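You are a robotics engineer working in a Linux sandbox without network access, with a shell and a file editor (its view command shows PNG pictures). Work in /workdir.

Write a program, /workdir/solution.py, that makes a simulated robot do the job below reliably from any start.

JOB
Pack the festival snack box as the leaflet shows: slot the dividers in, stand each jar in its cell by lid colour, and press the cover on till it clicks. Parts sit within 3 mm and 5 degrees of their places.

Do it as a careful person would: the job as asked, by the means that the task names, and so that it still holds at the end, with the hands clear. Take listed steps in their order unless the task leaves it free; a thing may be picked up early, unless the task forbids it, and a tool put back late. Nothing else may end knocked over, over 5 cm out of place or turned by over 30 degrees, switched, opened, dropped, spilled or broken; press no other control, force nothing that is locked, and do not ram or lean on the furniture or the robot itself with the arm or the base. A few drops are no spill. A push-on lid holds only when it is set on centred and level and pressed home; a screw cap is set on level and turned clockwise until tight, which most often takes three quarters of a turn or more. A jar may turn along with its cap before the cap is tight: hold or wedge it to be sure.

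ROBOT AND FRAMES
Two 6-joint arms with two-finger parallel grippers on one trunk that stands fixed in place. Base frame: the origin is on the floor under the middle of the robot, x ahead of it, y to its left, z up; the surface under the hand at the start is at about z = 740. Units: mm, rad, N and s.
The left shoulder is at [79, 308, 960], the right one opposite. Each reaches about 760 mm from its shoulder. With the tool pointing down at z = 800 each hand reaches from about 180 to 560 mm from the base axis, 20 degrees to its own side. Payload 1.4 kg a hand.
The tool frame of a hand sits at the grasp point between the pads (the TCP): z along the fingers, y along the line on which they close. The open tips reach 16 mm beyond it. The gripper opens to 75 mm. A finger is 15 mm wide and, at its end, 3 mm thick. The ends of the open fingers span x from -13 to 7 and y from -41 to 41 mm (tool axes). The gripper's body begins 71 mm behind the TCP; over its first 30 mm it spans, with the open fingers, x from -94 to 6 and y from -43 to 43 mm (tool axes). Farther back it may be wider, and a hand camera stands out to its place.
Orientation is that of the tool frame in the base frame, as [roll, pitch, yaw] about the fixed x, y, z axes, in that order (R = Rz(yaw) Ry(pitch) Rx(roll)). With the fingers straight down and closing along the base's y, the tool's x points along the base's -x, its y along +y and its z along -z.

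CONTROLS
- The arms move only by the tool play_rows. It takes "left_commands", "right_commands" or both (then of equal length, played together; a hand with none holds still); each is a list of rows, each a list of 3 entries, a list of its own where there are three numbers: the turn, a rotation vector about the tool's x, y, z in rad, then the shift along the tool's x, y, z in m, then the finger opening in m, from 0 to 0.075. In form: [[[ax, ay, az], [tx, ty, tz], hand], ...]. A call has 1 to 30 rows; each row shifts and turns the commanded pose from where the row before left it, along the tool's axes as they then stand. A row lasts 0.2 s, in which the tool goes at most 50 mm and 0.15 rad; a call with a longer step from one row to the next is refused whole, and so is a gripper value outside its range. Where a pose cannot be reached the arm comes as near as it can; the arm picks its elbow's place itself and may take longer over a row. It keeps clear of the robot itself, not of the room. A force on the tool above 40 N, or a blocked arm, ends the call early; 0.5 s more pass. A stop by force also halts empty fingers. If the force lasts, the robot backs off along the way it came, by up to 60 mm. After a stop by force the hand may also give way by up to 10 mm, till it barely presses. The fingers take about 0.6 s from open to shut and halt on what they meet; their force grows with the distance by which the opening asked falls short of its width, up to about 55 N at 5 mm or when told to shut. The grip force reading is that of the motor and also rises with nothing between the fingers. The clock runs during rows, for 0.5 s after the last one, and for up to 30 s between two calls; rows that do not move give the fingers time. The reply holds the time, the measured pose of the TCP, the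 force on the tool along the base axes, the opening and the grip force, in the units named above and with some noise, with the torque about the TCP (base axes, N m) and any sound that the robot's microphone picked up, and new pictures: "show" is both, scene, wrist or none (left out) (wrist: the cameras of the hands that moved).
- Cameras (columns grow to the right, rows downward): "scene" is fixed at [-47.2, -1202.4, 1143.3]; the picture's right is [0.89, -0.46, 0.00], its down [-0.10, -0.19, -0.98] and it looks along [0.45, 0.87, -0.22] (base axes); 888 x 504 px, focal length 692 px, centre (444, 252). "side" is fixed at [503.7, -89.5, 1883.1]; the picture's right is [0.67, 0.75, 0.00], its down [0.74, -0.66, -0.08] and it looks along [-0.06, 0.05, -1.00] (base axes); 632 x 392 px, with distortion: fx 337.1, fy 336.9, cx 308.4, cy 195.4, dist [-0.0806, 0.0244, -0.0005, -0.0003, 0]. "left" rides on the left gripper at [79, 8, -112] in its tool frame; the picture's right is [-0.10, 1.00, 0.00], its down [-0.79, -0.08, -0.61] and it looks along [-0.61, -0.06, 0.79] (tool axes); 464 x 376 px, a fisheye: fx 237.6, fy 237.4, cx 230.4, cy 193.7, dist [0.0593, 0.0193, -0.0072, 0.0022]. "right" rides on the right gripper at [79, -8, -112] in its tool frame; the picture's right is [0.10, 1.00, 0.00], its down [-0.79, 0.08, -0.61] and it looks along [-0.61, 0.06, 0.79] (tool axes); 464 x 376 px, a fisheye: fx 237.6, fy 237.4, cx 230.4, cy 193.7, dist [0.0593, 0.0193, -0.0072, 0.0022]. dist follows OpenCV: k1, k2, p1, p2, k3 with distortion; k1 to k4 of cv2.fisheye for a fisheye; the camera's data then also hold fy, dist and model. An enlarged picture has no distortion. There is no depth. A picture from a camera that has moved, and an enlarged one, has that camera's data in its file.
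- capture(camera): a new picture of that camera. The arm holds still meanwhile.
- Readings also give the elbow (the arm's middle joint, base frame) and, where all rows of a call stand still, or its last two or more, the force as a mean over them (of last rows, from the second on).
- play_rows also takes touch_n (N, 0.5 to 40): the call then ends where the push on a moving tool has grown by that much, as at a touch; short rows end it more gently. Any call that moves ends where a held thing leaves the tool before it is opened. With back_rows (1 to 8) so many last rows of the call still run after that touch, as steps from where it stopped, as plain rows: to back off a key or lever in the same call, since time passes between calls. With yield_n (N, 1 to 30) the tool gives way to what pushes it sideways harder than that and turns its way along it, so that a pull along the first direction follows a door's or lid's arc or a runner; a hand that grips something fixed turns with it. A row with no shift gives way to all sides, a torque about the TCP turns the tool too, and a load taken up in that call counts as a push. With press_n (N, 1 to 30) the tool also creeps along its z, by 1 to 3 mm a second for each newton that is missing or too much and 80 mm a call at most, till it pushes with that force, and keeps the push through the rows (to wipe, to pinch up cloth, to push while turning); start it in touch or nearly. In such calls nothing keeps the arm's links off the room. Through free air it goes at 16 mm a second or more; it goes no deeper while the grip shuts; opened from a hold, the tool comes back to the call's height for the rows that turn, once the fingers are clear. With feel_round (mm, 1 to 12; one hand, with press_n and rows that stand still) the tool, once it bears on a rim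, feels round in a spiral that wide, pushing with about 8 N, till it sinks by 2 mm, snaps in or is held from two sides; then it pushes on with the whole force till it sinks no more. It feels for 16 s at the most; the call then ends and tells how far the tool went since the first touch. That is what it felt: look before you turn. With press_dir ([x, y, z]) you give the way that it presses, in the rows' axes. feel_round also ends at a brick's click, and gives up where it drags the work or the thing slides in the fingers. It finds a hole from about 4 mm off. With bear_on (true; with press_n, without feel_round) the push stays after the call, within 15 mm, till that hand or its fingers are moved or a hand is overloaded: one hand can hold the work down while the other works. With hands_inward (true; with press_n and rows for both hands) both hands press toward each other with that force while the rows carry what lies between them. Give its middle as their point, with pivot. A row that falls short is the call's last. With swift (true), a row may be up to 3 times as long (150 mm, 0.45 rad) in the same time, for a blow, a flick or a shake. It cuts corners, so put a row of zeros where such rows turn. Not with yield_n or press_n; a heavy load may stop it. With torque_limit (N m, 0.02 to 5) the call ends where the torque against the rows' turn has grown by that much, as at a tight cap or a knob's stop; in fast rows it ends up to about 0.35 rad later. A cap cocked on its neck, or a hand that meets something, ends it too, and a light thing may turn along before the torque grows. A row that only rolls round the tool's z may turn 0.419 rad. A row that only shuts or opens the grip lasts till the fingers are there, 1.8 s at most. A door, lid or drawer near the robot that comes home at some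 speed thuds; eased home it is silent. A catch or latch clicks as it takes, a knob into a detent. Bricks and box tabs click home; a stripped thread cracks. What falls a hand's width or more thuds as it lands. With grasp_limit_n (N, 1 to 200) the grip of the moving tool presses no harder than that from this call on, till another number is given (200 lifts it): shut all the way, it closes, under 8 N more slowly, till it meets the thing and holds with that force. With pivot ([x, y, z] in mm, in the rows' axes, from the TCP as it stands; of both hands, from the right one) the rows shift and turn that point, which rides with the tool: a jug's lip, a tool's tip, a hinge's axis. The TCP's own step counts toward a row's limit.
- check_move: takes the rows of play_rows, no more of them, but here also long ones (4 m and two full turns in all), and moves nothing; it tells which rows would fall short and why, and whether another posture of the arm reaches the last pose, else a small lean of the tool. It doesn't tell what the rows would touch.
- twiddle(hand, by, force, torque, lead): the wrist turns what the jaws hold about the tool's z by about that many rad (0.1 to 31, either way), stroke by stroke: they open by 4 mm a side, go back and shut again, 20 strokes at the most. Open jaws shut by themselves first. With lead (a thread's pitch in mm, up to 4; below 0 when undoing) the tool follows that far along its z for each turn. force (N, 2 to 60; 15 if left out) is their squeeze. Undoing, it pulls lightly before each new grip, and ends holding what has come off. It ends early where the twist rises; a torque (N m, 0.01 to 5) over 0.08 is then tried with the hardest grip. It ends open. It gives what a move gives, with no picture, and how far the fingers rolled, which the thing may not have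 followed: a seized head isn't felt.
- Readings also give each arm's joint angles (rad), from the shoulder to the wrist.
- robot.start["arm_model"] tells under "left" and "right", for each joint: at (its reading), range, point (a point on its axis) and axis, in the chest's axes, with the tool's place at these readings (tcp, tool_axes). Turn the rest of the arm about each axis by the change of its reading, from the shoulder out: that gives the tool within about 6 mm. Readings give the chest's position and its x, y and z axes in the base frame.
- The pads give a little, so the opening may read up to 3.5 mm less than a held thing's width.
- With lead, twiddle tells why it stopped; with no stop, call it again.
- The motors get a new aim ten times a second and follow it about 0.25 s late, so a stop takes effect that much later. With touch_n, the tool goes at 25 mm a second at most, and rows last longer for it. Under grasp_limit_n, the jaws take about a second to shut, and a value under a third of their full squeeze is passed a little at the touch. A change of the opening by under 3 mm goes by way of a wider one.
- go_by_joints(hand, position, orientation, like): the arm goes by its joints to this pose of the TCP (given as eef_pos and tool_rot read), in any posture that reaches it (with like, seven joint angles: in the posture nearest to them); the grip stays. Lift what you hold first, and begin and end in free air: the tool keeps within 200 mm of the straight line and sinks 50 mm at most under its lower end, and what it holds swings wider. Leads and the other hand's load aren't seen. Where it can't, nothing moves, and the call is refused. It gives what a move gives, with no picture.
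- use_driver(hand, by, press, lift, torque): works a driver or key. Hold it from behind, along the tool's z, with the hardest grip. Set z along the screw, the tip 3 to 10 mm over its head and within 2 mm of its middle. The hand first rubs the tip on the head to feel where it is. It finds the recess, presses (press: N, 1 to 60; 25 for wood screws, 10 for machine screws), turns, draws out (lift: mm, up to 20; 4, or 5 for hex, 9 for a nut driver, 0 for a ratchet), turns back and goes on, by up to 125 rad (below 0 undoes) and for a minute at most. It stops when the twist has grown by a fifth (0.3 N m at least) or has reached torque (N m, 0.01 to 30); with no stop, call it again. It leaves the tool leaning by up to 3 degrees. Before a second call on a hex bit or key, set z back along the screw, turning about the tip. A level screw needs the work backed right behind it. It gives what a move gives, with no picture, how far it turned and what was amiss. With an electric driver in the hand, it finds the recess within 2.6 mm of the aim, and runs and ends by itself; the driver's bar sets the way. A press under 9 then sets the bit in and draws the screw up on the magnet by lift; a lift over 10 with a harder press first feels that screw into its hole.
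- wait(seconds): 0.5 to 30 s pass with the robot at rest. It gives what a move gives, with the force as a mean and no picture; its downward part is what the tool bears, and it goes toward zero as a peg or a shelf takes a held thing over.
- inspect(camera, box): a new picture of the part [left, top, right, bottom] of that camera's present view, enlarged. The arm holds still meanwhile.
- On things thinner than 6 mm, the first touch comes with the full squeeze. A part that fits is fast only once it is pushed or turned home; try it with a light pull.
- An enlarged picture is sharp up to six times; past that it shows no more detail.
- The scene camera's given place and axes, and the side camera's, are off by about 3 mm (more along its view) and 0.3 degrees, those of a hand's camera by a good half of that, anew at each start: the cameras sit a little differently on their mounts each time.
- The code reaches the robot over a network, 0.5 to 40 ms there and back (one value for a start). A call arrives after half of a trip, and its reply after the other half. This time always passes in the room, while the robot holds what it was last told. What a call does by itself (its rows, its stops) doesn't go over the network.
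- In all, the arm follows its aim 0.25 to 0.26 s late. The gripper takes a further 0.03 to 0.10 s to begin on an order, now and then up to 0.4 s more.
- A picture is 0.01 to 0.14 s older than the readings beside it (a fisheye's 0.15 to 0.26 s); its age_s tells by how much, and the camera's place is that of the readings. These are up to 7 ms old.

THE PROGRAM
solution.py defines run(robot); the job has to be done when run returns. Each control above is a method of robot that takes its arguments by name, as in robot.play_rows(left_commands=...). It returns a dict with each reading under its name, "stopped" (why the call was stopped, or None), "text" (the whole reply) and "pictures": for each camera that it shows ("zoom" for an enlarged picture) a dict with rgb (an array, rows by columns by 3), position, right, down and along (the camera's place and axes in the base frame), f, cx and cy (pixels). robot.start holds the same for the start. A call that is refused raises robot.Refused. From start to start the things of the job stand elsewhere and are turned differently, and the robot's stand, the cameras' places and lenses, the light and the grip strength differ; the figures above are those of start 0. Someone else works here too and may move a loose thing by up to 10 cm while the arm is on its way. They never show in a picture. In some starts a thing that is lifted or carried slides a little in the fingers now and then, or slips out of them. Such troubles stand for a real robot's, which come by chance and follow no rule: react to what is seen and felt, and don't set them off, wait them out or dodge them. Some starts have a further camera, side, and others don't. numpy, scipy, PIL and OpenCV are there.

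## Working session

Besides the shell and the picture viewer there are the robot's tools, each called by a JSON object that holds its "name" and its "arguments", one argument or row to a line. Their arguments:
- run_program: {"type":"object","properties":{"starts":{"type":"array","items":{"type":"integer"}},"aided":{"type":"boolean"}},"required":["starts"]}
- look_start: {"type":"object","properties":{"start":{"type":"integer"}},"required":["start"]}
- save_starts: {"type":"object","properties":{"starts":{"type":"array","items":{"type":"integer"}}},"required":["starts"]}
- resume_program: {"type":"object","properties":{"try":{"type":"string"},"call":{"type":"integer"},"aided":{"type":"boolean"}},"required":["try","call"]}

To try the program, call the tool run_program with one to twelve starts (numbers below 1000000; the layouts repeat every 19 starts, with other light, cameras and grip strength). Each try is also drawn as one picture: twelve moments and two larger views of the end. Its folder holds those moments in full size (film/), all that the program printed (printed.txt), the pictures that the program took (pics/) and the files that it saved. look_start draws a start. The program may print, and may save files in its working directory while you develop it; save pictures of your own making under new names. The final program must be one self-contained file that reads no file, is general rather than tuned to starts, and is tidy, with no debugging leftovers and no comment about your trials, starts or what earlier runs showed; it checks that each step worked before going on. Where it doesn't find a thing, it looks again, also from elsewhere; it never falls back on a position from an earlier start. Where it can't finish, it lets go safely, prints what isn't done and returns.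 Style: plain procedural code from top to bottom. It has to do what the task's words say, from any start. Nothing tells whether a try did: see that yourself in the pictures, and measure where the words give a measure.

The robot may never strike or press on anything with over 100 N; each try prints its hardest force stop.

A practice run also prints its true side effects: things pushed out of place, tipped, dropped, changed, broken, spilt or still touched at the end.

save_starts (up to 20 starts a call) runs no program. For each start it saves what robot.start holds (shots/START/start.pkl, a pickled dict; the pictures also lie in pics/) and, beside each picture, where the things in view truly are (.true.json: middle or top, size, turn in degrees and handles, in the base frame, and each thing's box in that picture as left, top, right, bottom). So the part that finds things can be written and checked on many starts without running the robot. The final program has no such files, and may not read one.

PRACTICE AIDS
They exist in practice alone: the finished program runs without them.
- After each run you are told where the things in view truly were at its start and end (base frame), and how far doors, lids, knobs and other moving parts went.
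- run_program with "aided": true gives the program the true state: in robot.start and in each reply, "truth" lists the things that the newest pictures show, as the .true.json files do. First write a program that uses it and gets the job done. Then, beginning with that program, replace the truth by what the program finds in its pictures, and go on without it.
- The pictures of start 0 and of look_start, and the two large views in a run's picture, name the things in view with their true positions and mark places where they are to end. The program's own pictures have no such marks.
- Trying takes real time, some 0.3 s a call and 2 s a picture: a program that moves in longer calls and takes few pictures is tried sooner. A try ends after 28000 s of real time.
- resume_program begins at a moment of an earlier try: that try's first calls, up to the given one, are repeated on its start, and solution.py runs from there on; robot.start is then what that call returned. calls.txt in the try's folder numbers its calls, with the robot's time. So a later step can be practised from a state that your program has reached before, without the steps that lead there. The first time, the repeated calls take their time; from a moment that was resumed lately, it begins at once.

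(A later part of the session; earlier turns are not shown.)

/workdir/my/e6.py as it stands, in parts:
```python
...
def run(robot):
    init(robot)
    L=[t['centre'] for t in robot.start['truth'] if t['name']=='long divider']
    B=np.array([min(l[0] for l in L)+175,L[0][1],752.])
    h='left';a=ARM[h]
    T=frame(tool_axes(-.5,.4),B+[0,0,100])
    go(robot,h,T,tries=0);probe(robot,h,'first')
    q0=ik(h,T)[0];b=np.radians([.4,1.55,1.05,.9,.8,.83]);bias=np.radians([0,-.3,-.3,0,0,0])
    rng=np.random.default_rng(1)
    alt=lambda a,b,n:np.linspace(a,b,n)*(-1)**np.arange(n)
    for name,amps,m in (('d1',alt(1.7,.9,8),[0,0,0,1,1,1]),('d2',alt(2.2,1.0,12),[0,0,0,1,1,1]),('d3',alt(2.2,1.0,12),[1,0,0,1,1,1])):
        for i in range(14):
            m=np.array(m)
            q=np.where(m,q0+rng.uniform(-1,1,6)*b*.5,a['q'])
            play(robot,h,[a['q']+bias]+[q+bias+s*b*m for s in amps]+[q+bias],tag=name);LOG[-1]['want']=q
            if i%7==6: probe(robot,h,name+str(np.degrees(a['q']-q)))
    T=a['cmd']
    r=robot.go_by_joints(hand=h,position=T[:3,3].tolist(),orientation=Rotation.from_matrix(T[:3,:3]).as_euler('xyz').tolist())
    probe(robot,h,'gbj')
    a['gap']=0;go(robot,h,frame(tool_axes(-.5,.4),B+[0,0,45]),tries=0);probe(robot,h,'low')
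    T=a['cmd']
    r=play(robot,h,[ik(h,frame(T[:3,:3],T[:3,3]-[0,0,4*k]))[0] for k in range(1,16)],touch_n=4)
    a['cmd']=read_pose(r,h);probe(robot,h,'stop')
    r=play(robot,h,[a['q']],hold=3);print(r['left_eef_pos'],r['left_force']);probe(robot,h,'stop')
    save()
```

View /workdir/my/a.png

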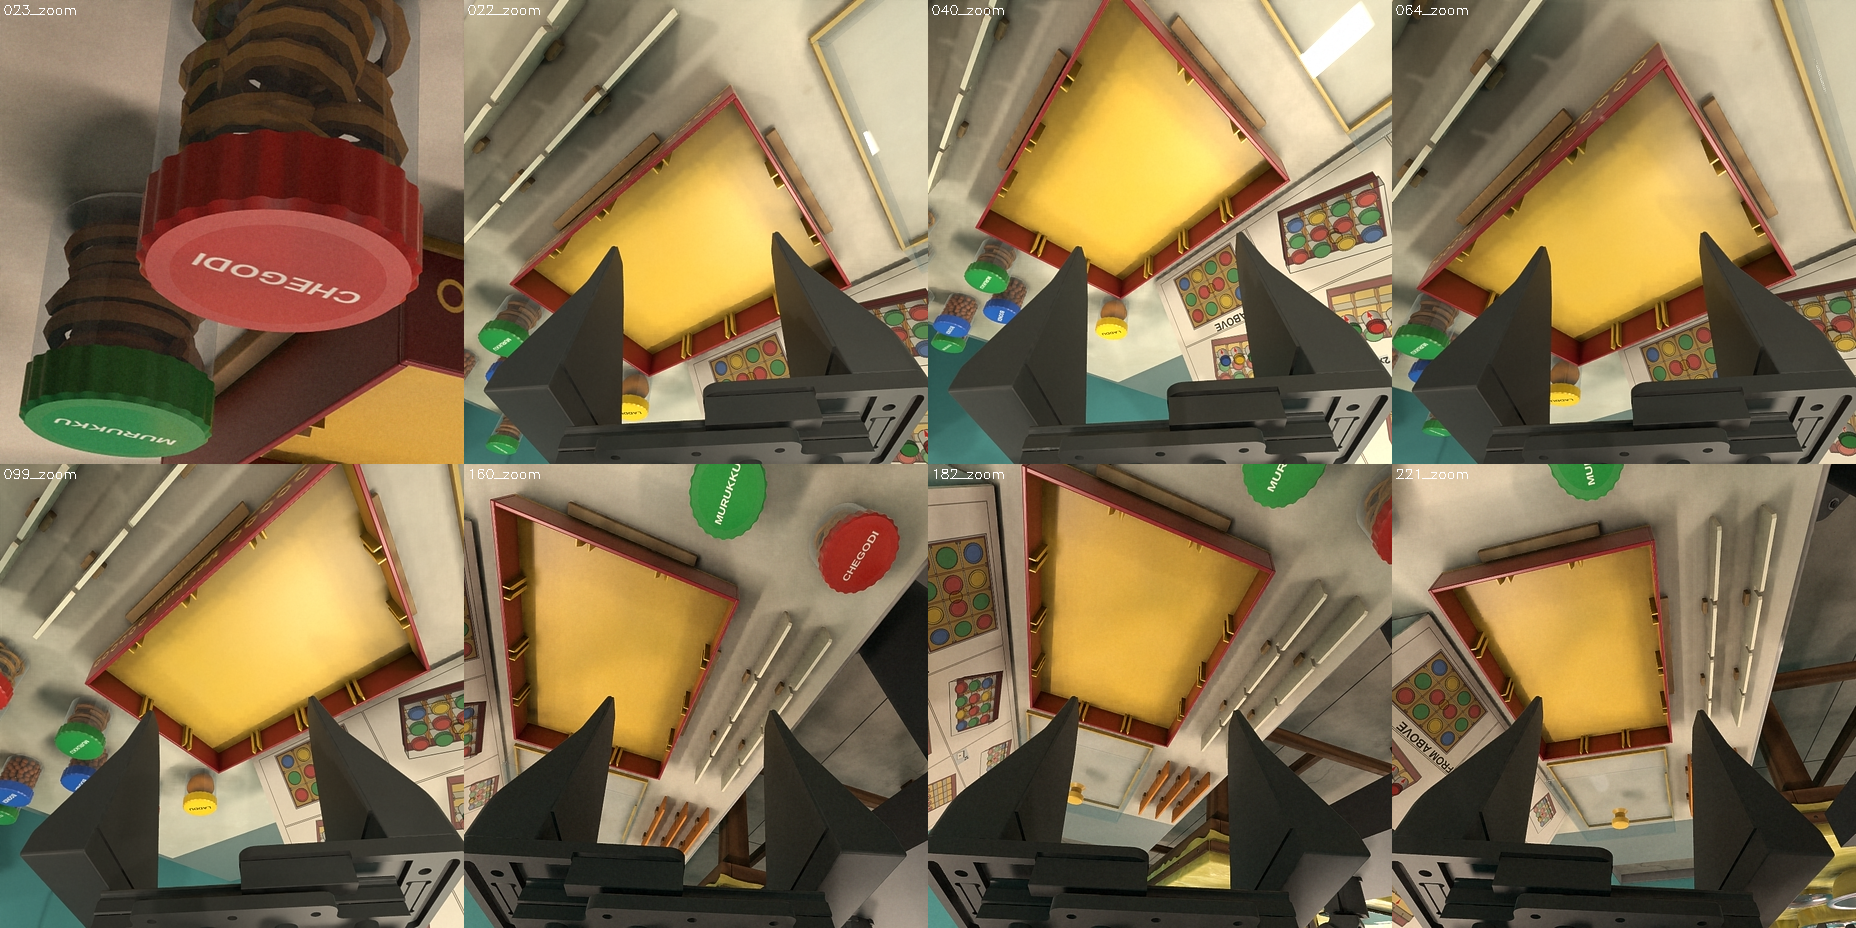

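```bash
cd /workdir && df -h . | tail -1 && mkdir -p src && cat > src/p1_geometry.py <<'EOF'
"""Packs the festival snack box: dividers, jars by lid colour, cover.

The hand cameras measure the parts by fitting their outlines. One Kalman filter holds the places of all
parts together with the errors of both arms' readings. Units are mm, rad and N.
"""
import itertools

import cv2
import numpy as np
from scipy.linalg import block_diag
from scipy.ndimage import correlate1d
from scipy.spatial import ConvexHull
from scipy.spatial.transform import Rotation

HANDS = ('left', 'right')
SIDE = {'left': 1.0, 'right': -1.0}
OTHER = {'left': 'right', 'right': 'left'}


# ---------------------------------------------------------------- frames

def rot(v):
    return cv2.Rodrigues(np.array(v, float))[0]


def rotvec(R):
    return Rotation.from_matrix(R).as_rotvec()


def frame(R, p):
    T = np.eye(4)
    T[:3, :3], T[:3, 3] = R, p
    return T


def inv(T):
    return frame(T[:3, :3].T, -T[:3, :3].T @ T[:3, 3])


def shift(x=0.0, y=0.0, z=0.0, yaw=0.0):
    return frame(rot([0, 0, yaw]), [x, y, z])


def apply(T, P):
    return np.asarray(P, float) @ T[:3, :3].T + T[:3, 3]


def twist(v):
    return frame(rot(v[3:]), v[:3])


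def untwist(T):
    return np.r_[T[:3, 3], rotvec(T[:3, :3])]


def adjoint(T):
    """Carries a small shift and turn from the frame T into the frame in which T is given."""
    x, y, z = T[:3, 3]
    A = np.zeros((6, 6))
    A[:3, :3] = A[3:, 3:] = T[:3, :3]
    A[:3, 3:] = np.array([[0, -z, y], [z, 0, -x], [-y, x, 0]]) @ T[:3, :3]
    return A


def yaw_of(T):
    return np.arctan2(T[1, 0], T[0, 0])


def length(v, axis=None):
    return np.linalg.norm(v, axis=axis)


# ---------------------------------------------------------------- the arms' kinematics

SHOULDER = {hand: np.array([60.0, 300.0 * SIDE[hand], 960.0]) for hand in HANDS}
LINKS = np.array([[0, 0, 0], [20, 0, 0], [0, 0, 264], [245, 0, 60], [0, 0, -74], [0, 0, 0]], float)
AXES = np.array([[0, 0, 1], [0, 1, 0], [0, 1, 0], [0, 1, 0], [1, 0, 0], [0, 0, 1]], float)
TOOL_DOWN = np.diag([-1.0, 1.0, -1.0])
FLANGE = frame(TOOL_DOWN, [-44, 0, -166.3])


def tool_axes(heading, tilt=0.0, lean=0.0):
    """heading: the way from the camera to the fingers; tilt: fingers swung that way; lean: swung to its left."""
    return rot([0, 0, heading]) @ rot([lean, 0, 0]) @ rot([0, -tilt, 0]) @ TOOL_DOWN


def link_frames(hand, q):
    frames = [frame(np.eye(3), SHOULDER[hand])]
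    for link, axis, angle in zip(LINKS, AXES, q):
        frames.append(frames[-1] @ frame(rot(axis * angle), link))
    return np.array(frames[1:] + [frames[-1] @ FLANGE])


def forward(hand, q):
    return link_frames(hand, q)[-1]


def inverse(hand, T):
    """The joint angles for a tool pose. Out of reach, they are those of the straight arm."""
    wrist = (T @ inv(FLANGE))[:3, 3] - SHOULDER[hand]
    swing = np.arctan2(wrist[1], wrist[0])
    M = rot([0, 0, -swing]) @ T[:3, :3] @ TOOL_DOWN
    pitch, lean, roll = np.arctan2(M[0, 2], M[2, 2]), -np.arcsin(M[1, 2]), np.arctan2(M[1, 0], M[1, 1])
    out = length(wrist[:2]) - LINKS[1, 0] - LINKS[4, 2] * np.sin(pitch)
    up = wrist[2] - LINKS[4, 2] * np.cos(pitch)
    span, upper, fore = np.hypot(out, up), length(LINKS[2]), length(LINKS[3])
    at_shoulder = np.arccos(np.clip((upper ** 2 + span ** 2 - fore ** 2) / (2 * upper * span), -1, 1))
    at_wrist = np.arccos(np.clip((fore ** 2 + span ** 2 - upper ** 2) / (2 * fore * span), -1, 1))
    shoulder = np.pi / 2 - np.arctan2(up, out) - at_shoulder
    forearm = at_wrist - np.arctan2(up, out) + np.arctan2(LINKS[3, 2], LINKS[3, 0])
    return np.array([swing, shoulder, forearm - shoulder, pitch - forearm, lean, roll])


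def jacobian(hand, q, point=(0, 0, 0)):
    """Shift of a point of the tool and turn of the tool, in base axes, for each joint."""
    frames = link_frames(hand, q)
    axes = np.einsum('nij,nj->ni', frames[:6, :3, :3], AXES)
    return np.c_[np.cross(axes, apply(frames[-1], point) - frames[:6, :3, 3]), axes].T


def weight_torques(hand, q):
    """Rough torques of the arm's own weight on its joints, in N m."""
    frames = link_frames(hand, q)
    centres = np.vstack([frames[2:5, :3, 3], apply(frames[5], [0, 0, -70])])
    weights = np.outer([15, 10, 5, 7], [0, 0, -0.001])
    return np.array([np.cross(centres - T[:3, 3], weights)[max(j - 2, 0):].sum(0) @ T[:3, :3] @ AXES[j]
                     for j, T in enumerate(frames[:6])])


def read_joints(reply, hand):
    """The joint angles of a reply, counted as above, and refined by the finer reading of the tool's place."""
    q = np.delete(np.array(reply[hand + '_joint angles'], float), 2) - np.array([0, 0, 1, 1, 1, 0]) * np.pi / 2
    q *= [-SIDE[hand], 1, 1, 1, SIDE[hand], SIDE[hand]]
    J = jacobian(hand, q)[:3]
    return q + J.T @ np.linalg.solve(J @ J.T + np.eye(3) * 140.0 ** 2, reply[hand + '_eef_pos'] - forward(hand, q)[:3, 3])


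EOF
cat > src/p2_shapes.py <<'EOF'
# ---------------------------------------------------------------- the parts of the kit

BOARD = 752.0                 # height given to the surface under the box; the arms are calibrated against it
BOX = (89.5, 118.5, 32.8)     # half depth, half width, height
FLOOR = 3.6
PITCH = 58.0
JAR = (22.0, 52.0)            # radius, height
HALF_LENGTH = {'long': 115.5, 'short': 86.5}
DIVIDER_HEIGHT = 28.0
COVER = (93.5, 122.5, 36.0)
KNOB_TOP = 62.0
COLOURS = ('red', 'green', 'yellow', 'blue')

# Usual, lowest and highest tint (log R/G, log G/B) of each material.
PAINT = {
    'board':  ((0.03, 0.12), (-0.2, -0.2), (0.3, 0.5)),
    'ivory':  ((0.05, 0.2), (-0.15, -0.15), (0.3, 0.8)),
    'bright': ((0.05, 0.15), (-0.15, -0.15), (0.3, 0.7)),
    'maroon': ((0.95, 0.15), (0.35, -0.4), (2.6, 1.2)),
    'gold':   ((0.25, 1.0), (-0.05, 0.3), (0.55, 2.5)),
    'orange': ((0.7, 1.0), (0.3, 0.3), (1.2, 2.5)),
    'red':    ((1.2, 0.0), (0.25, -0.4), (2.8, 0.5)),
    'green':  ((-0.9, 0.55), (-2.8, 0.05), (-0.15, 1.6)),
    'blue':   ((-0.6, -0.8), (-2.0, -2.0), (0.0, -0.15)),
    'yellow': ((0.2, 1.4), (-0.05, 0.35), (0.5, 3.0)),
    'brown':  ((0.3, 0.35), (-0.3, -0.3), (1.0, 1.5)),
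    'hand':   ((0.05, 0.05), (-0.3, -0.3), (0.5, 0.8)),
}
PAINT_NUMBER = {paint: number for number, paint in enumerate(PAINT)}
USUAL, LOWEST, HIGHEST = np.array(list(PAINT.values())).transpose(1, 0, 2)


def solid(points, paint, traced=True, spacing=4.0):
    """A convex piece. Its marks lie along its edges: place, direction and the normals of the two faces."""
    points = np.array(points, float)
    hull = ConvexHull(points)
    normals, marks = hull.equations[:, :3], []
    for i, neighbours in enumerate(hull.neighbors if traced else []):
        for k, j in enumerate(neighbours):
            if i < j and normals[i] @ normals[j] < 0.9999:
                a, b = points[np.delete(hull.simplices[i], k)]
                count = int(length(b - a) / spacing + 0.7)
                marks += [np.r_[a + (n + 0.5) / count * (b - a), (b - a) / length(b - a), normals[i], normals[j]]
                          for n in range(count)]
    planes = hull.equations[np.unique(hull.equations.round(4) + 0.0, axis=0, return_index=True)[1]]
    return dict(points=points, planes=planes, paint=PAINT_NUMBER[paint], marks=np.reshape(marks, (-1, 12)),
                middle=points.mean(0), radius=length(points - points.mean(0), 1).max())


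def corners(xs, ys, zs):
    return np.array(list(itertools.product(xs, ys, zs)), float)


def rings(*sizes):
    turn = np.arange(32) * np.pi / 16
    return np.vstack([np.c_[r * np.cos(turn), r * np.sin(turn), np.full(32, z)] for r, z in sizes])


def box_shape(x=BOX[0], y=BOX[1], top=BOX[2], wall=2.5, rib=4.85, deep=5.5, floor=FLOOR):
    shape = [solid(corners((wall - x, x - wall), (wall - y, y - wall), (0, floor)), 'gold', False)]
    for s in (-1, 1):
        shape += [solid(corners((s * x, s * (x - wall)), (-y, y), (floor, top)), 'maroon'),
                  solid(corners((-x, x), (s * y, s * (y - wall)), (floor, top)), 'maroon'),
                  solid(corners((s * x, s * (x - wall)), (-y, y), (0, floor)), 'maroon'),
                  solid(corners((-x, x), (s * y, s * (y - wall)), (0, floor)), 'maroon'),
                  solid(corners((s * x, s * (x + 10)), (-62, 62), (0, 6.5)), 'hand', False),
                  solid(corners((-54, 54), (s * y, s * (y + 10)), (0, 6.5)), 'hand', False)]
        for side in (-1, 1):
            cut = [(side * u, z) for u, z in ((1.8, floor), (rib, floor), (rib, top), (4.2, top), (1.8, top - 4))]
            shape += [solid([(s * (x - wall - d), at + u, z) for u, z in cut for d in (0, deep)], 'gold')
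                      for at in (-PITCH, 0, PITCH)]
            shape += [solid([(at + u, s * (y - wall - d), z) for u, z in cut for d in (0, deep)], 'gold')
                      for at in (-PITCH / 2, PITCH / 2)]
    return shape


def jar_shape(colour, radius=21.8, neck=40.0, top=JAR[1], bevel=1.5, flat=20.0):
    return [solid(rings((radius, neck), (radius, top - bevel), (flat, top)), colour),
            solid(rings((20.5, 0), (20.5, neck)), 'brown', False)]


def plate(cut, paint):
    return solid([(x, y, z) for x, z in cut for y in (-1.5, 1.5)], paint)


def long_shape(end=HALF_LENGTH['long'], top=DIVIDER_HEIGHT, mouth=4.2, bevel=3.0):
    shape = [plate([(s * x, z) for s in (-1, 1) for x, z in ((end - bevel, 0), (end, 4), (end, 14))], 'ivory')]
    for a, b in itertools.pairwise((-2 * end, -PITCH, 0, PITCH, 2 * end)):
        cut = [(np.clip(x, -end, end), z) for u, z in ((1.8, 14), (1.8, top - 4), (mouth, top - 0.1), (mouth, top))
               for x in (a + u, b - u)]
        shape += [plate(cut[:6], 'ivory'), plate(cut[4:], 'bright')]
    return shape


def short_shape(end=HALF_LENGTH['short'], top=DIVIDER_HEIGHT, bevel=3.0, notch=1.8):
    shape = [plate([(x, z) for x in (-end, end) for z in (14, top)], 'orange'),
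             plate([(s * (PITCH / 2 - notch), z) for s in (-1, 1) for z in (0, 14)], 'orange')]
    cut = ((PITCH / 2 + notch, 14), (PITCH / 2 + notch, 0), (end - bevel, 0), (end, 4), (end, 14))
    return shape + [plate([(s * x, z) for x, z in cut], 'orange') for s in (-1, 1)]


def cover_shape(x=COVER[0], y=COVER[1], roof=COVER[2], top=KNOB_TOP, wall=2.5, band=5.0, head=15.0, stem=9.0, thick=9.0):
    shape = [solid(rings((stem, top - thick - 4), (head, top - thick), (head, top - 1.5), (head - 1.5, top)), 'gold', spacing=3),
             solid(rings((stem, roof + 4), (stem, top - thick - 4)), 'gold'),
             solid(rings((14, roof), (stem, roof + 4)), 'gold')]
    for s in (-1, 1):
        shape += [solid(corners((s * x, s * (x - wall)), (-y, y), (0, band)), 'gold'),
                  solid(corners((-x, x), (s * y, s * (y - wall)), (0, band)), 'gold')]
    return shape


def hand_shape(gap):
    """What a hand hides in the pictures, with a margin."""
    shape = [solid(corners((-94, 8), (-58, 58), (-110, -68)), 'hand', False),
             solid(corners((-84, -4), (-40, 40), (-270, -110)), 'hand', False)]
    for s in (-1, 1):
        tip = corners((-5, 8), (s * (gap / 2 - 2), s * (gap / 2 + 5)), (18,))
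        root = corners((-70, 8), (s * (gap / 2 - 1), s * (gap / 2 + 32)), (-70,))
        shape.append(solid(np.vstack([tip, root]), 'hand', False))
    return shape


SHAPES = dict(box=box_shape(), long=long_shape(), short=short_shape(), cover=cover_shape(),
              **{colour: jar_shape(colour) for colour in COLOURS})


EOF
cat > src/p3_vision.py <<'EOF'
# ---------------------------------------------------------------- fitting a shape to a picture

def project(pic, P):
    return P[..., :2] / np.maximum(P[..., 2:], 1e-3) * pic['f'] + pic['centre']


def in_picture(pic, uv, margin=4):
    return np.all((uv > margin) & (uv < np.array(pic['rgb'].shape[1::-1]) - 1 - margin), -1)


def sample(image, uv):
    uv = np.clip(uv, -1e4, 1e4).astype(np.float32)
    return cv2.remap(image, uv[..., 0], uv[..., 1], cv2.INTER_LINEAR, borderMode=cv2.BORDER_REPLICATE)


def tint(rgb):
    return -np.diff(np.log(rgb + 8.0))


def cast(pic, scene, uv):
    """The paint and the number of the solid that each pixel sees. scene: (pose in the camera's frame, shape) pairs."""
    rays = np.c_[(uv - pic['centre']) / pic['f'], np.ones(len(uv))]
    unit = rays / length(rays, 1)[:, None]
    depth, paint, owner = np.full(len(uv), 1e6), np.zeros(len(uv), int), np.full(len(uv), -1)
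    for number, (T, piece) in enumerate((T, piece) for T, shape in scene for piece in shape):
        middle = apply(T, piece['middle'])
        near = np.flatnonzero((unit @ middle) ** 2 > middle @ middle - piece['radius'] ** 2)
        if len(near):
            normals = piece['planes'][:, :3] @ T[:3, :3].T
            slope = rays[near] @ normals.T + 1e-12
            meet = (normals @ T[:3, 3] - piece['planes'][:, 3]) / slope
            enter = np.where(slope < 0, meet, -1e9).max(1)
            hit = (enter > 0) & (enter < np.where(slope > 0, meet, 1e9).min(1)) & (enter < depth[near])
            depth[near[hit]], paint[near[hit]], owner[near[hit]] = enter[hit], piece['paint'], number
    return paint, owner


def outline(pic, T, shape, others):
    """The visible marks on a shape's outline: places, pixels, outward normals, and the paints inside and outside."""
    marks = np.vstack([np.c_[piece['marks'], np.full(len(piece['marks']), i)] for i, piece in enumerate(shape)])
    view = marks[:, :3] - inv(T)[:3, 3]
    P = apply(T, marks[:, :3])
    uv = project(pic, P)
    keep = (np.sum(view * marks[:, 6:9], 1) * np.sum(view * marks[:, 9:12], 1) < 0) & (P[:, 2] > 20) & in_picture(pic, uv)
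    marks, view, uv = marks[keep], view[keep], uv[keep]
    across = np.cross(view, marks[:, 3:6])
    across *= np.sign(np.sum(across * (marks[:, 6:9] + marks[:, 9:12]), 1))[:, None]
    normal = (across @ T[:3, :3].T)[:, :2]
    normal /= length(normal, 1)[:, None] + 1e-9
    seen = cast(pic, [(T, shape)] + others, np.vstack([uv + k * normal for k in (-1.6, -0.2, 0.5, 2.5)]))
    paint, owner = (a.reshape(4, len(uv)) for a in seen)
    keep = ((owner[1] == marks[:, 12]) & (paint[0] == paint[1]) & (paint[1] != paint[2]) & (paint[2] == paint[3])
            & (paint[2] != PAINT_NUMBER['hand']))
    return marks[keep, :3], uv[keep], normal[keep], paint[1, keep], paint[2, keep]


def edge_scores(pic, uv, normal, inner, outer, reach):
    """How well each place along the normals looks like the step from the inner paint to the outer, and where it lies."""
    steps = np.arange(-reach - 3, reach + 4)
    line = uv[:, None] + steps[:, None] * normal[:, None]
    along = normal[:, None, ::-1] * [1, -1]
    rgb = np.mean([sample(pic['rgb'], line + k * along) for k in (-1.5, -0.5, 0.5, 1.5)], 0)
    inside, outside = (rgb[:, 1:-5] + rgb[:, 2:-4]) / 2, (rgb[:, 4:-2] + rgb[:, 5:-1]) / 2
    way = (USUAL[inner] - USUAL[outer]) * [1, 0.6]
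    step = np.sum((tint(inside) - tint(outside)) * (way / (length(way, 1)[:, None] + 1e-9))[:, None], 2)
    brighter = np.log((inside.sum(2) + 24) / (outside.sum(2) + 24))
    pale = length(way, 1) < 0.1
    step[pale] = np.where((inner == PAINT_NUMBER['bright'])[:, None], brighter, np.abs(brighter))[pale]
    odd = np.maximum(np.maximum(LOWEST[inner][:, None] - tint(inside), tint(inside) - HIGHEST[inner][:, None]), 0).sum(2)
    score = np.tanh(np.maximum(step - 0.04, 0) / 0.2) * np.exp(-(odd / 0.15) ** 2)
    slope = correlate1d(length(rgb[:, 2:] - rgb[:, :-2], 2), [0.2, 0.6, 0.2], axis=1)
    before, here, after = slope[:, 1:-3], slope[:, 2:-2], slope[:, 3:-1]
    peak = (here >= before) & (here > after)
    return score * peak, steps[3:-3] + peak * 0.5 * (before - after) / np.minimum(before - 2 * here + after, -1e-6)


def best_match(score, J, z, scale):
    """A search by a shrinking cloud of guesses for the change of z that puts most marks on an edge."""
    rng = np.random.default_rng(0)
    score, J = score[::len(J) // 250 + 1], J[::len(J) // 250 + 1]
    cloud = rng.normal(size=(1500, len(z))) * 1.3 * scale
    for blur in np.geomspace(max(0.35 * np.median(length(J, 1)) * scale, 1.2), 1.0, 6):
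        width = int(2 * blur) + 1
        padded = np.pad(score, ((0, 0), (width + 1, width + 1)))
        soft = np.max([np.roll(padded, k, 1) * np.exp(-0.5 * (k / blur) ** 2) for k in range(-width, width + 1)], 0)
        at = np.clip(np.rint(cloud @ J.T).astype(int) + soft.shape[1] // 2, 0, soft.shape[1] - 1)
        merit = soft[np.arange(len(J)), at].mean(1) - 0.004 * np.sum((z + cloud) ** 2, 1)
        best = cloud[np.argsort(-merit)[:60]]
        pick = rng.integers(60, size=(3, 900))
        cloud = np.vstack([best, best[pick[0] // 3] + 0.5 * (best[pick[1]] - best[pick[2]])])
    return best[0]


def fit(pic, T, shape, others, spread):
    """Moves a shape from T (camera's frame) onto its outline, by z times the columns of spread (one sigma each).

    Gives z, the information on it, and the share and the count of the marks that lie on an edge.
    """
    unit = np.eye(spread.shape[1])
    z = np.zeros(len(unit))
    for scale in (1.0, 0.3, 0, 0):
        X, uv, normal, inner, outer = outline(pic, T @ twist(spread @ z), shape, others)
        if len(X) < 8:
            return dict(z=z, info=0 * unit, share=0.0, count=0, marks=len(X))
        J = np.stack([np.sum((project(pic, apply(T @ twist(spread @ (z + 0.01 * e)), X)) - uv) * normal, 1) / 0.01
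                      for e in unit], 1)
        sway = np.percentile(length(J, 1), 70) * scale
        score, exact = edge_scores(pic, uv, normal, inner, outer, int(np.clip(3 * sway + 3, 6, 90)))
        dz = best_match(score, J, z, scale) if sway > 0.8 else 0 * z
        rows, noise = np.arange(len(X)), 0.5 ** 2 * max(1.0, len(X) / 25)
        for slack in (3.0, 2.0, 1.5, 1.2, 1.0):
            miss = exact - (J @ dz)[:, None]
            k = np.argmax(score * np.exp(-0.5 * (miss / (1.5 * slack)) ** 2), 1)
            weight = score[rows, k] / (1 + (miss[rows, k] / slack) ** 2) ** 2
            info = J.T @ (J * weight[:, None]) / noise
            dz = np.linalg.solve(info + unit, J.T @ (weight * exact[rows, k]) / noise - z)
        z = z + dz
    good = (score[rows, k] > 0.2) & (np.abs(exact[rows, k] - J @ dz) < 1.5)
    pic['dbg'] = (uv + normal * (J @ dz)[:, None], good, X, exact[rows, k] - J @ dz, inner, outer, normal)  # DEV
    return dict(z=z, info=info, share=good.mean(), count=int(good.sum()), marks=len(X))


EOF
cat > src/p4_filter.py <<'EOF'
# ---------------------------------------------------------------- what is known: the Kalman filter

# The joints stick until the command leads them by this much.
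BAND = np.radians([0.48, 1.6, 1.0, 0.88, 0.78, 0.83])
# A joint's true angle differs from its reading by terms that go with: nothing, the load, the angle, the lead, chance.
JOINT_TERMS = np.radians([[0] * 6, [0] * 6, [0] * 6, [-0.2, -0.1, -0.11, -0.12, -0.17, -0.15], [0] * 6]).ravel()
JOINT_SIGMA = np.radians([[1.7] * 6, [0, 0.1, 0.1, 0.6, 0.6, 0], [0.4] * 6, [0.06] * 6, [0.15] * 6]).ravel()


def new_world(robot):
    w = dict(robot=robot, value={}, at={}, parent={}, kind={}, P=np.zeros((0, 0)), arm={}, sounds='')
    for hand in HANDS:
        q = read_joints(robot.start, hand)
        w['arm'][hand] = dict(q=q, command=forward(hand, q), lead=np.zeros(6), gap=75.0, width=75.0)
        lens = apply(inv(forward(hand, q)), robot.start['pictures'][hand]['position'])
        set_state(w, hand + ' shoulder', shift(*SHOULDER[hand]), [4, 4, 10, 0.004, 0.004, 0.004])
        set_state(w, hand + ' joints', JOINT_TERMS.copy(), JOINT_SIGMA)
        set_state(w, hand + ' camera', shift(*lens), [1.8, 1.8, 2.2, 0.004, 0.004, 0.004], hand)
        w['arm'][hand]['lens'] = lens
    return w


def set_state(w, name, value, sigma, parent=None, H=None):
    """Gives an entry a new value with this uncertainty, beside what it takes over from other entries through H."""
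    if name not in w['at']:
        w['at'][name] = slice(len(w['P']), len(w['P']) + len(sigma))
        w['P'] = np.pad(w['P'], (0, len(sigma)))
    at, P = w['at'][name], w['P']
    H = np.zeros((len(sigma), len(P))) if H is None else H
    shared = H @ P
    P[at], P[:, at] = shared, shared.T
    P[at, at] = shared @ H.T + np.diag(np.square(sigma))
    w['value'][name], w['parent'][name] = value, parent


def loosen(w, name, sigma):
    w['P'][w['at'][name], w['at'][name]] += np.diag(np.square(sigma))


def joint_terms(hand, q, lead):
    factors = (np.ones(6), weight_torques(hand, q) - [0, 10, 6, 0, 0, 0], q, np.clip(lead / BAND, -1, 1), np.ones(6))
    return np.hstack([np.diag(factor) for factor in factors])


def locate(w, name):
    """The pose of a hand, a camera or a part, and how it moves, in its own axes, with the filter's entries."""
    if name is None:
        return np.eye(4), np.zeros((6, len(w['P'])))
    if name in HANDS:
        terms = joint_terms(name, w['arm'][name]['q'], w['arm'][name]['lead'])
        q = w['arm'][name]['q'] + terms @ w['value'][name + ' joints']
        parent, at, own = name + ' shoulder', w['at'][name + ' joints'], shift(*-SHOULDER[name]) @ forward(name, q)
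        moves = block_diag(own[:3, :3].T, own[:3, :3].T) @ jacobian(name, q) @ terms
    else:
        parent, at, own, moves = w['parent'][name], w['at'][name], w['value'][name], np.eye(6)
    T, H = locate(w, parent)
    H = adjoint(inv(own)) @ H
    H[:, at] += moves
    return T @ own, H


def pose(w, name):
    return locate(w, name)[0]


def relate(w, seen_from, name):
    (A, HA), (B, HB) = locate(w, seen_from), locate(w, name)
    return inv(A) @ B, HB - adjoint(inv(B) @ A) @ HA


def correct(w, H, spread, z, info):
    """Takes in a measurement: what H describes was found at spread @ z, where spread @ spread.T was its covariance."""
    gain = w['P'] @ H.T @ np.linalg.inv(spread).T
    unit = np.eye(len(z))
    P = w['P'] - gain @ (unit - np.linalg.inv(unit + info)) @ gain.T
    w['P'] = (P + P.T) / 2
    change = gain @ z
    for name, value in w['value'].items():
        step = change[w['at'][name]]
        w['value'][name] = value @ twist(step) if value.ndim == 2 else value + step


def note_joints(w, hand, q, lead):
    """Takes in a new posture; the chance term of the joints' errors fades with the way gone."""
    arm = w['arm'][hand]
    kept = np.exp(-0.03 - length(q - arm['q']) / 0.6)
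    at = slice(w['at'][hand + ' joints'].stop - 6, w['at'][hand + ' joints'].stop)
    w['value'][hand + ' joints'][-6:] *= kept
    w['P'][at] *= kept
    w['P'][:, at] *= kept
    w['P'][at, at] += np.diag(JOINT_SIGMA[-6:] ** 2) * (1 - kept ** 2)
    arm.update(q=q, lead=lead)


def scene_of(w, pic, without=None):
    """All known parts and both hands in the camera's frame."""
    to_camera = inv(pose(w, pic['camera']) @ pic['turn'])
    return ([(to_camera @ pose(w, name), SHAPES[kind]) for name, kind in w['kind'].items() if name != without]
            + [(to_camera @ pose(w, hand), pic['hands'][hand]) for hand in HANDS])


def measure(w, pic, name, least=0.45):
    """Looks for a part near its known place. Where enough of its outline is there, the filter takes that in."""
    T, H = relate(w, pic['camera'], name)
    blur = np.diag([0.1, 0.1, 0.1, 0.001, 0.001, 0.001]) ** 2
    spread = np.linalg.cholesky(H @ w['P'] @ H.T + blur)
    found = fit(pic, inv(pic['turn']) @ T, SHAPES[w['kind'][name]], scene_of(w, pic, name), spread)
    seen = found['share'] >= least and found['count'] >= 10 and length(found['z']) < 6
    pic.setdefault('fits', []).append((name, seen, found, pic.pop('dbg', None)))  # DEV
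    if seen:
        correct(w, H, spread, found['z'], found['info'])
    return seen


def picture_of(w, hand, shot):
    arm = w['arm'][hand]
    read = frame(Rotation.from_matrix(np.c_[shot['right'], shot['down'], shot['along']]).as_matrix(), shot['position'])
    return dict(rgb=shot['rgb'].astype(np.float32), f=shot['f'], centre=np.array([shot['cx'], shot['cy']]) - 0.5,
                camera=hand + ' camera', turn=inv(forward(hand, arm['q']) @ shift(*arm['lens'])) @ read,
                hands={h: hand_shape(w['arm'][h]['width']) for h in HANDS})


EOF
cat > my/dbg.py <<'EOF'
import sys,pickle,time,glob,types,copy,os,json
for _f in sorted(glob.glob('/workdir/src/p*.py')): exec(compile(open(_f).read(),_f,'exec'))
np.set_printoptions(precision=2,suppress=True,linewidth=180)
def draw(pic,txt='',sc=1):
    im=np.ascontiguousarray(pic['rgb'][:,:,::-1].astype(np.uint8))
    if sc!=1: im=cv2.resize(im,None,fx=sc,fy=sc,interpolation=cv2.INTER_CUBIC)
    for name,seen,f,d in pic.get('fits',[]):
        if d is None: continue
        for p,g in zip(*d[:2]): cv2.circle(im,tuple(np.rint(((p+.5)*sc-.5)*16).astype(int)),14,((255,255,0) if seen else (0,0,0)) if g else (255,0,255),-1,cv2.LINE_AA,4)
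    cv2.putText(im,txt,(3,im.shape[0]-8),0,.5,(255,255,255),1)
    return im
def mont(ims,cols=4,out='/workdir/my/a.png',sc=1):
    ims=list(ims);h=max(i.shape[0] for i in ims);W=max(i.shape[1] for i in ims)
    ims=[np.pad(i,((0,h-i.shape[0]),(0,W-i.shape[1]),(0,0))) for i in ims]
    while len(ims)%cols: ims.append(ims[0]*0)
    M=np.vstack([np.hstack(ims[i:i+cols]) for i in range(0,len(ims),cols)])
    cv2.imwrite(out,cv2.resize(M,None,fx=sc,fy=sc,interpolation=cv2.INTER_AREA))
KIND={'long divider':'long','short divider':'short','boondi jar':'blue','laddu jar':'yellow','murukku jar':'green','chegodi jar':'red'}
EOF
cat > my/m14.py <<'EOF'
exec(open('/workdir/my/dbg.py').read())
print(sys.version)
OBS=[]
for run,s in (('004_start8',8),('004_start12',12),('006_start18',18)):
    start=pickle.load(open(f'shots/{s}/start.pkl','rb'))
    w=new_world(types.SimpleNamespace(start=start))
    tr={}
    for f in glob.glob(f'shots/{s}/**/*.true.json',recursive=True):
        J=json.load(open(f));J=J if isinstance(J,list) else J['things']
        for t in J:
            if t['name'] in KIND: tr[tuple(t['centre'])]=t
    X0=min(k[0] for k,t in tr.items() if t['name']=='long divider')+175;Y0=[k[1] for k,t in tr.items() if t['name']=='long divider'][0]
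    set_state(w,'box',shift(X0,Y0,BOARD),[0]*6);w['kind']['box']='box'
    set_state(w,'cover',shift(X0+14,Y0+290,BOARD),[4,4,0,0,0,.02]);w['kind']['cover']='cover';true={}
    for i,(c,t) in enumerate(tr.items()):
        k=KIND[t['name']];n=f'{k} {i}';true[n]=np.array(c)
        set_state(w,n,shift(c[0],c[1],BOARD,np.pi/2),[3,3,0,0,0,.02*(k in HALF_LENGTH)]);w['kind'][n]=k
    L=pickle.load(open(f'runs/{run}/log.pkl','rb'));ims=[];t0=time.time();st={}
    for m in L:
        if m['kind']=='move': last=m
        else: m['move']=last
    L=[m for m in L if m['kind']=='pic' and m['cam'] in HANDS]
    if s==18: L=L[5:8]+L
    for m in L:
        note_joints(w,m['cam'],m['q'],m['move']['qc']-m['q'])
        pic=picture_of(w,m['cam'],m['pic']);b=pose(w,m['cam'])
        for n in w['kind']: measure(w,pic,n)
        for n,seen,f,d in pic['fits']:
            if f['marks']>=12: st.setdefault(w['kind'][n],[]).append((f['share'],length(f['z'])))
            if seen: OBS.append((w['kind'][n],{k:v for k,v in pic.items() if k in('f','centre')}|{'rgb':m['pic']['rgb']},inv(pose(w,pic['camera'])@pic['turn'])@pose(w,n),scene_of(w,pic,n)))
        st.setdefault('jump',[]).append((length((pose(w,m['cam'])-b)[:3,3]),0))
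        ims.append(draw(pic))
    print(run,(time.time()-t0)/len(ims))
    for k,v in st.items(): v=np.array(v);print('  ',k,len(v),np.percentile(v[:,0],[5,25,50,90]),np.percentile(v[:,1],[50,90,100]))
    print('  ',{n:(pose(w,n)[:2,3]-c[:2]).round(1).tolist() for n,c in true.items()},pose(w,'cover')[:2,3]-[X0,Y0])
    for h in HANDS: print(np.degrees(w['value'][h+' joints']).reshape(5,6)[:4].ravel(),w['value'][h+' shoulder'][:3,3]-SHOULDER[h],w['value'][h+' camera'][:3,3]-w['arm'][h]['lens'])
    if s==12: keep=[ims[i] for i in (0,13,23,34)]
    if s==18: mont(keep+[ims[i] for i in (3,4,5,6,8,13,14,15)])
pickle.dump(OBS,open('my/obs.pkl','wb'))
EOF
python3 my/m14.py
```

```text
/dev/vda        252G  1.8G   80G   3% /
3.13.15 (main, Aug  5 2026, 12:25:43) [GCC 15.3.0]Traceback (most recent call last):
  File "/workdir/my/m14.py", line 21, in <module>
    else: m['move']=last
                    ^^^^
NameError: name 'last' is not defined. Did you mean: 'cast'?
```

View /workdir/my/a.png

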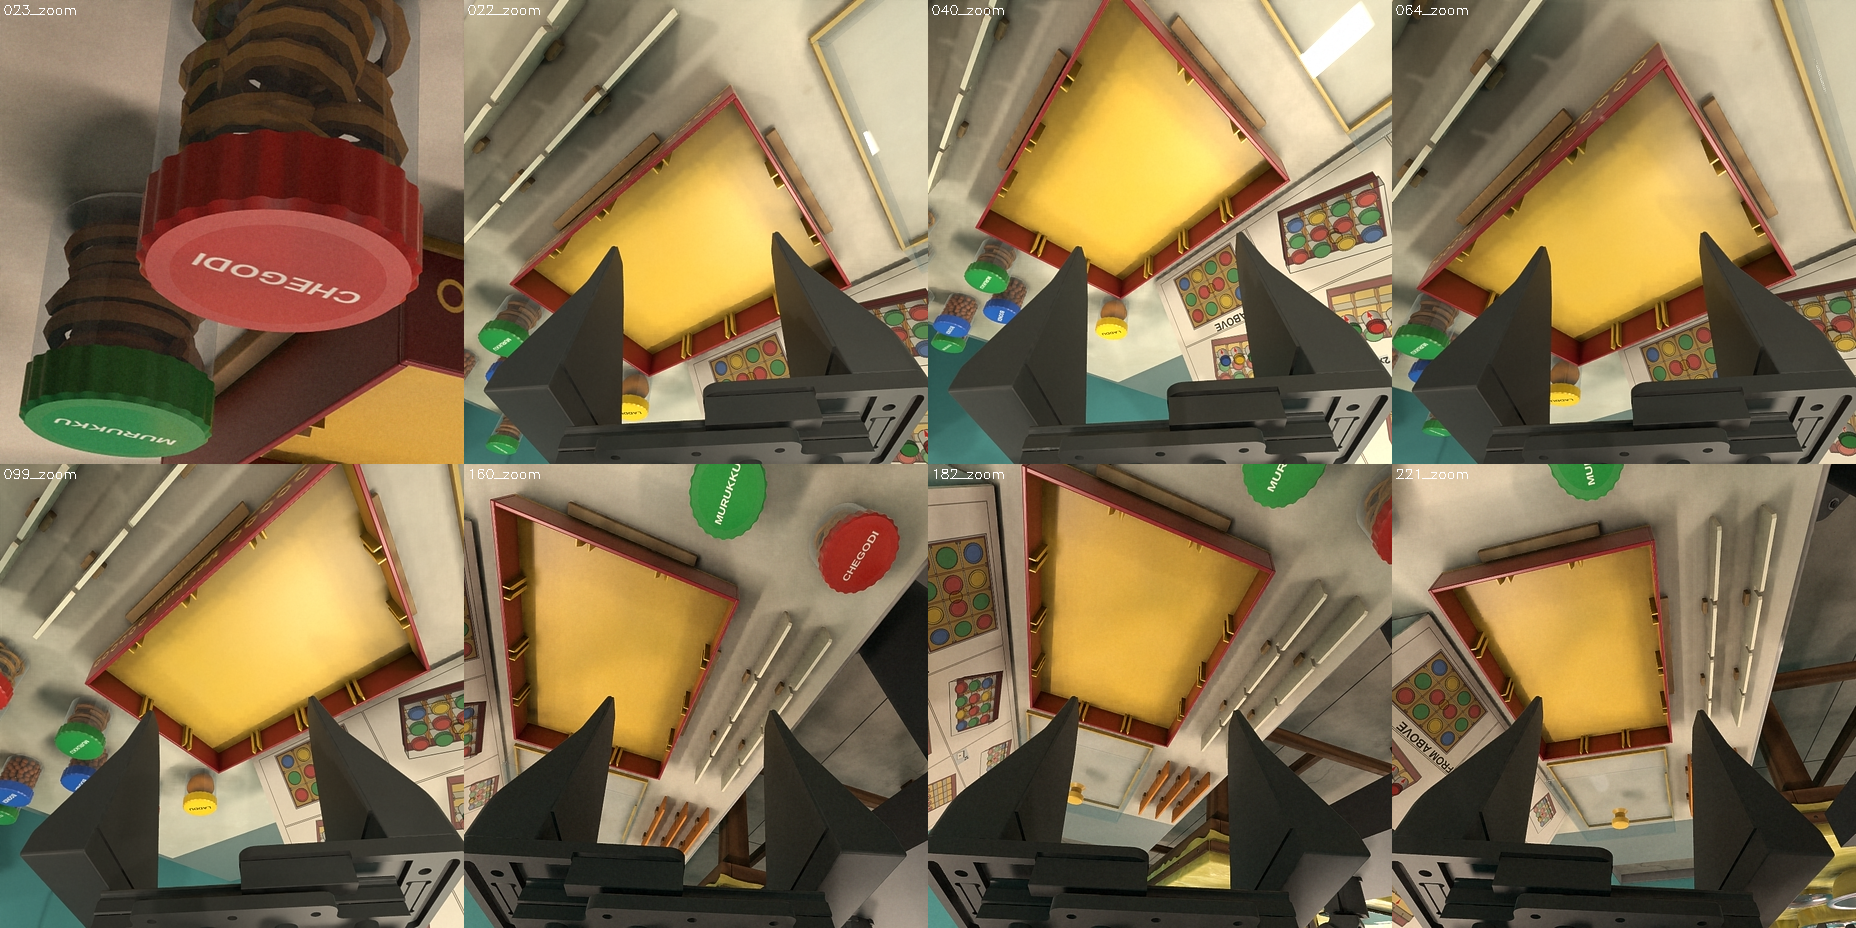

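```bash
cd /workdir && sed -i 's/^OBS=\[\]/OBS=[];last=None/' my/m14.py && sed -i "s/        note_joints(w,m\['cam'\]/        w['arm'][OTHER[m['cam']]]['q']=inverse(OTHER[m['cam']],frame(tool_axes(0),[200,-480*SIDE[m['cam']],980]));note_joints(w,m['cam']/" my/m14.py && python3 my/m14.py
```

```text
3.13.15 (main, Aug  5 2026, 12:25:43) [GCC 15.3.0]
004_start8 0.26426501165736804
   box 44 [0.66 0.71 0.74 0.82] [0.84 1.29 1.58]
   cover 33 [0.44 0.59 0.69 0.84] [0.93 1.64 2.05]
   long 74 [0.58 0.72 0.81 0.95] [0.69 1.35 2.61]
   yellow 22 [1. 1. 1. 1.] [0.76 1.78 2.57]
   green 29 [0.85 0.94 0.97 1.  ] [1.38 2.78 3.85]
   jump 44 [0.39 0.74 0.94 1.82] [0. 0. 0.]
   short 32 [0.48 0.68 0.8  0.95] [0.56 1.28 1.41]
   blue 6 [0.82 0.88 0.93 0.98] [0.84 1.72 2.31]
   red 21 [0.88 0.93 0.97 1.  ] [0.71 1.84 2.72]
   {'long 0': [0.4, -0.3], 'long 1': [0.2, -0.3], 'short 2': [0.3, -0.8], 'short 3': [0.3, -2.0], 'short 4': [0.1, -1.1], 'blue 5': [0.1, 2.2], 'yellow 6': [-0.6, 0.8], 'green 7': [0.4, 1.9], 'red 8': [-0.4, 2.3], 'green 9': [-0.1, 0.9], 'red 10': [0.0, 0.0], 'red 11': [-0.5, 1.8], 'green 12': [0.4, 3.4], 'red 13': [0.5, 1.0], 'green 14': [-0.5, 4.0], 'yellow 15': [0.0, 0.0]} [ 12.52 289.7 ]
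[ 0.1  -0.13  0.03 -1.31  0.31  0.23  0.    0.03 -0.    0.14  0.11  0.   -0.03  0.02 -0.05 -0.   -0.11  0.06 -0.24 -0.08 -0.13 -0.12 -0.16 -0.16] [-6.32 -2.03 -0.91] [-0.11 -1.22  0.82]
[ 0.02 -0.24 -0.34 -0.23 -0.16  1.03  0.    0.02  0.01  0.27  0.17  0.    0.09 -0.01 -0.19 -0.29 -0.17 -0.07 -0.22 -0.09 -0.13 -0.08 -0.15 -0.14] [-3.18  1.53 -4.75] [-1.56 -0.81  2.3 ]
004_start12 0.3284531235694885
   box 44 [0.72 0.76 0.81 0.87] [0.98 1.67 3.97]
   cover 37 [0.49 0.56 0.7  0.95] [0.97 1.64 2.13]
   long 77 [0.62 0.71 0.76 0.95] [0.75 1.35 2.28]
   green 35 [0.83 0.93 1.   1.  ] [0.96 2.32 3.53]
   jump 44 [0.36 0.8  1.05 2.18] [0. 0. 0.]
   short 33 [0.62 0.71 0.86 0.97] [0.67 1.2  1.81]
   yellow 20 [0.97 1.   1.   1.  ] [0.87 1.52 1.89]
   blue 5 [0.98 1.   1.   1.  ] [0.5  0.67 0.75]
   red 20 [0.9  0.95 1.   1.  ] [0.8  1.73 2.14]
   {'long 0': [0.4, -0.5], 'long 1': [0.2, -0.6], 'short 2': [0.4, -1.5], 'short 3': [0.3, -1.9], 'short 4': [0.2, -1.0], 'blue 5': [-0.3, 2.2], 'yellow 6': [-1.0, 0.9], 'green 7': [0.5, 1.1], 'red 8': [-1.4, 3.0], 'green 9': [-0.3, 0.9], 'red 10': [0.0, 0.0], 'red 11': [-1.0, 1.7], 'green 12': [-0.1, 1.8], 'red 13': [0.5, 0.7], 'green 14': [-1.6, 3.0], 'yellow 15': [0.4, 1.5]} [ 12.77 289.63]
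[ 0.52  0.71 -0.64  2.43 -0.78 -1.69  0.    0.01  0.01  0.41  0.15  0.   -0.17  0.01  0.01 -0.17 -0.15  0.04 -0.23 -0.11 -0.07 -0.1  -0.16 -0.14] [ 5.87 -1.58 -0.34] [ 1.76 -0.43  0.74]
[-0.12 -0.14  0.28  0.27  0.22  4.21  0.   -0.    0.    0.66  0.21  0.   -0.03 -0.01 -0.34 -0.11 -0.2  -0.08 -0.22 -0.12 -0.08 -0.12 -0.13 -0.13] [ 3.11  1.79 -2.32] [ 0.89 -0.4   0.47]
006_start18 0.18500281870365143
   box 12 [0.59 0.72 0.74 0.8 ] [1.33 2.14 2.34]
   long 6 [0.67 0.7  0.77 0.84] [1.82 3.73 3.95]
   jump 16 [0.17 0.5  1.75 6.41] [0. 0. 0.]
   cover 6 [0.49 0.5  0.52 0.68] [2.29 4.26 5.91]
   short 7 [0.61 0.69 0.73 0.93] [1.38 3.08 4.73]
   green 3 [0.95 0.97 1.   1.  ] [1.18 1.93 2.12]
   red 2 [0.62 0.65 0.68 0.74] [0.7  0.75 0.76]
   {'long 0': [-0.3, -2.0], 'long 1': [-0.6, -1.1], 'short 2': [0.1, -0.0], 'short 3': [-0.8, -0.8], 'short 4': [-2.2, -1.9], 'blue 5': [0.0, 0.0], 'yellow 6': [0.0, 0.0], 'green 7': [-1.0, 2.4], 'red 8': [0.0, 0.0], 'green 9': [-2.5, 0.4], 'red 10': [0.0, 0.0], 'red 11': [0.0, 0.0], 'green 12': [0.0, 0.0], 'red 13': [-0.8, 0.5], 'green 14': [0.0, 0.0], 'yellow 15': [0.0, 0.0]} [ 13.62 288.62]
[ 0.05  0.46 -0.32 -2.36 -0.75  0.66  0.    0.    0.    0.09 -0.1   0.   -0.19  0.02  0.    0.02  0.12 -0.12 -0.21 -0.11 -0.11 -0.16 -0.17 -0.14] [-8.7   1.5  -0.58] [ 1.13 -0.77 -4.21]
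[-0.26  1.05 -0.24  0.62  0.34  0.57  0.   -0.01  0.    0.05  0.    0.   -0.01  0.02 -0.01 -0.05 -0.01 -0.01 -0.2  -0.1  -0.11 -0.12 -0.17 -0.15] [ 2.07  0.6  -1.54] [-0.45 -0.25  0.45]
```

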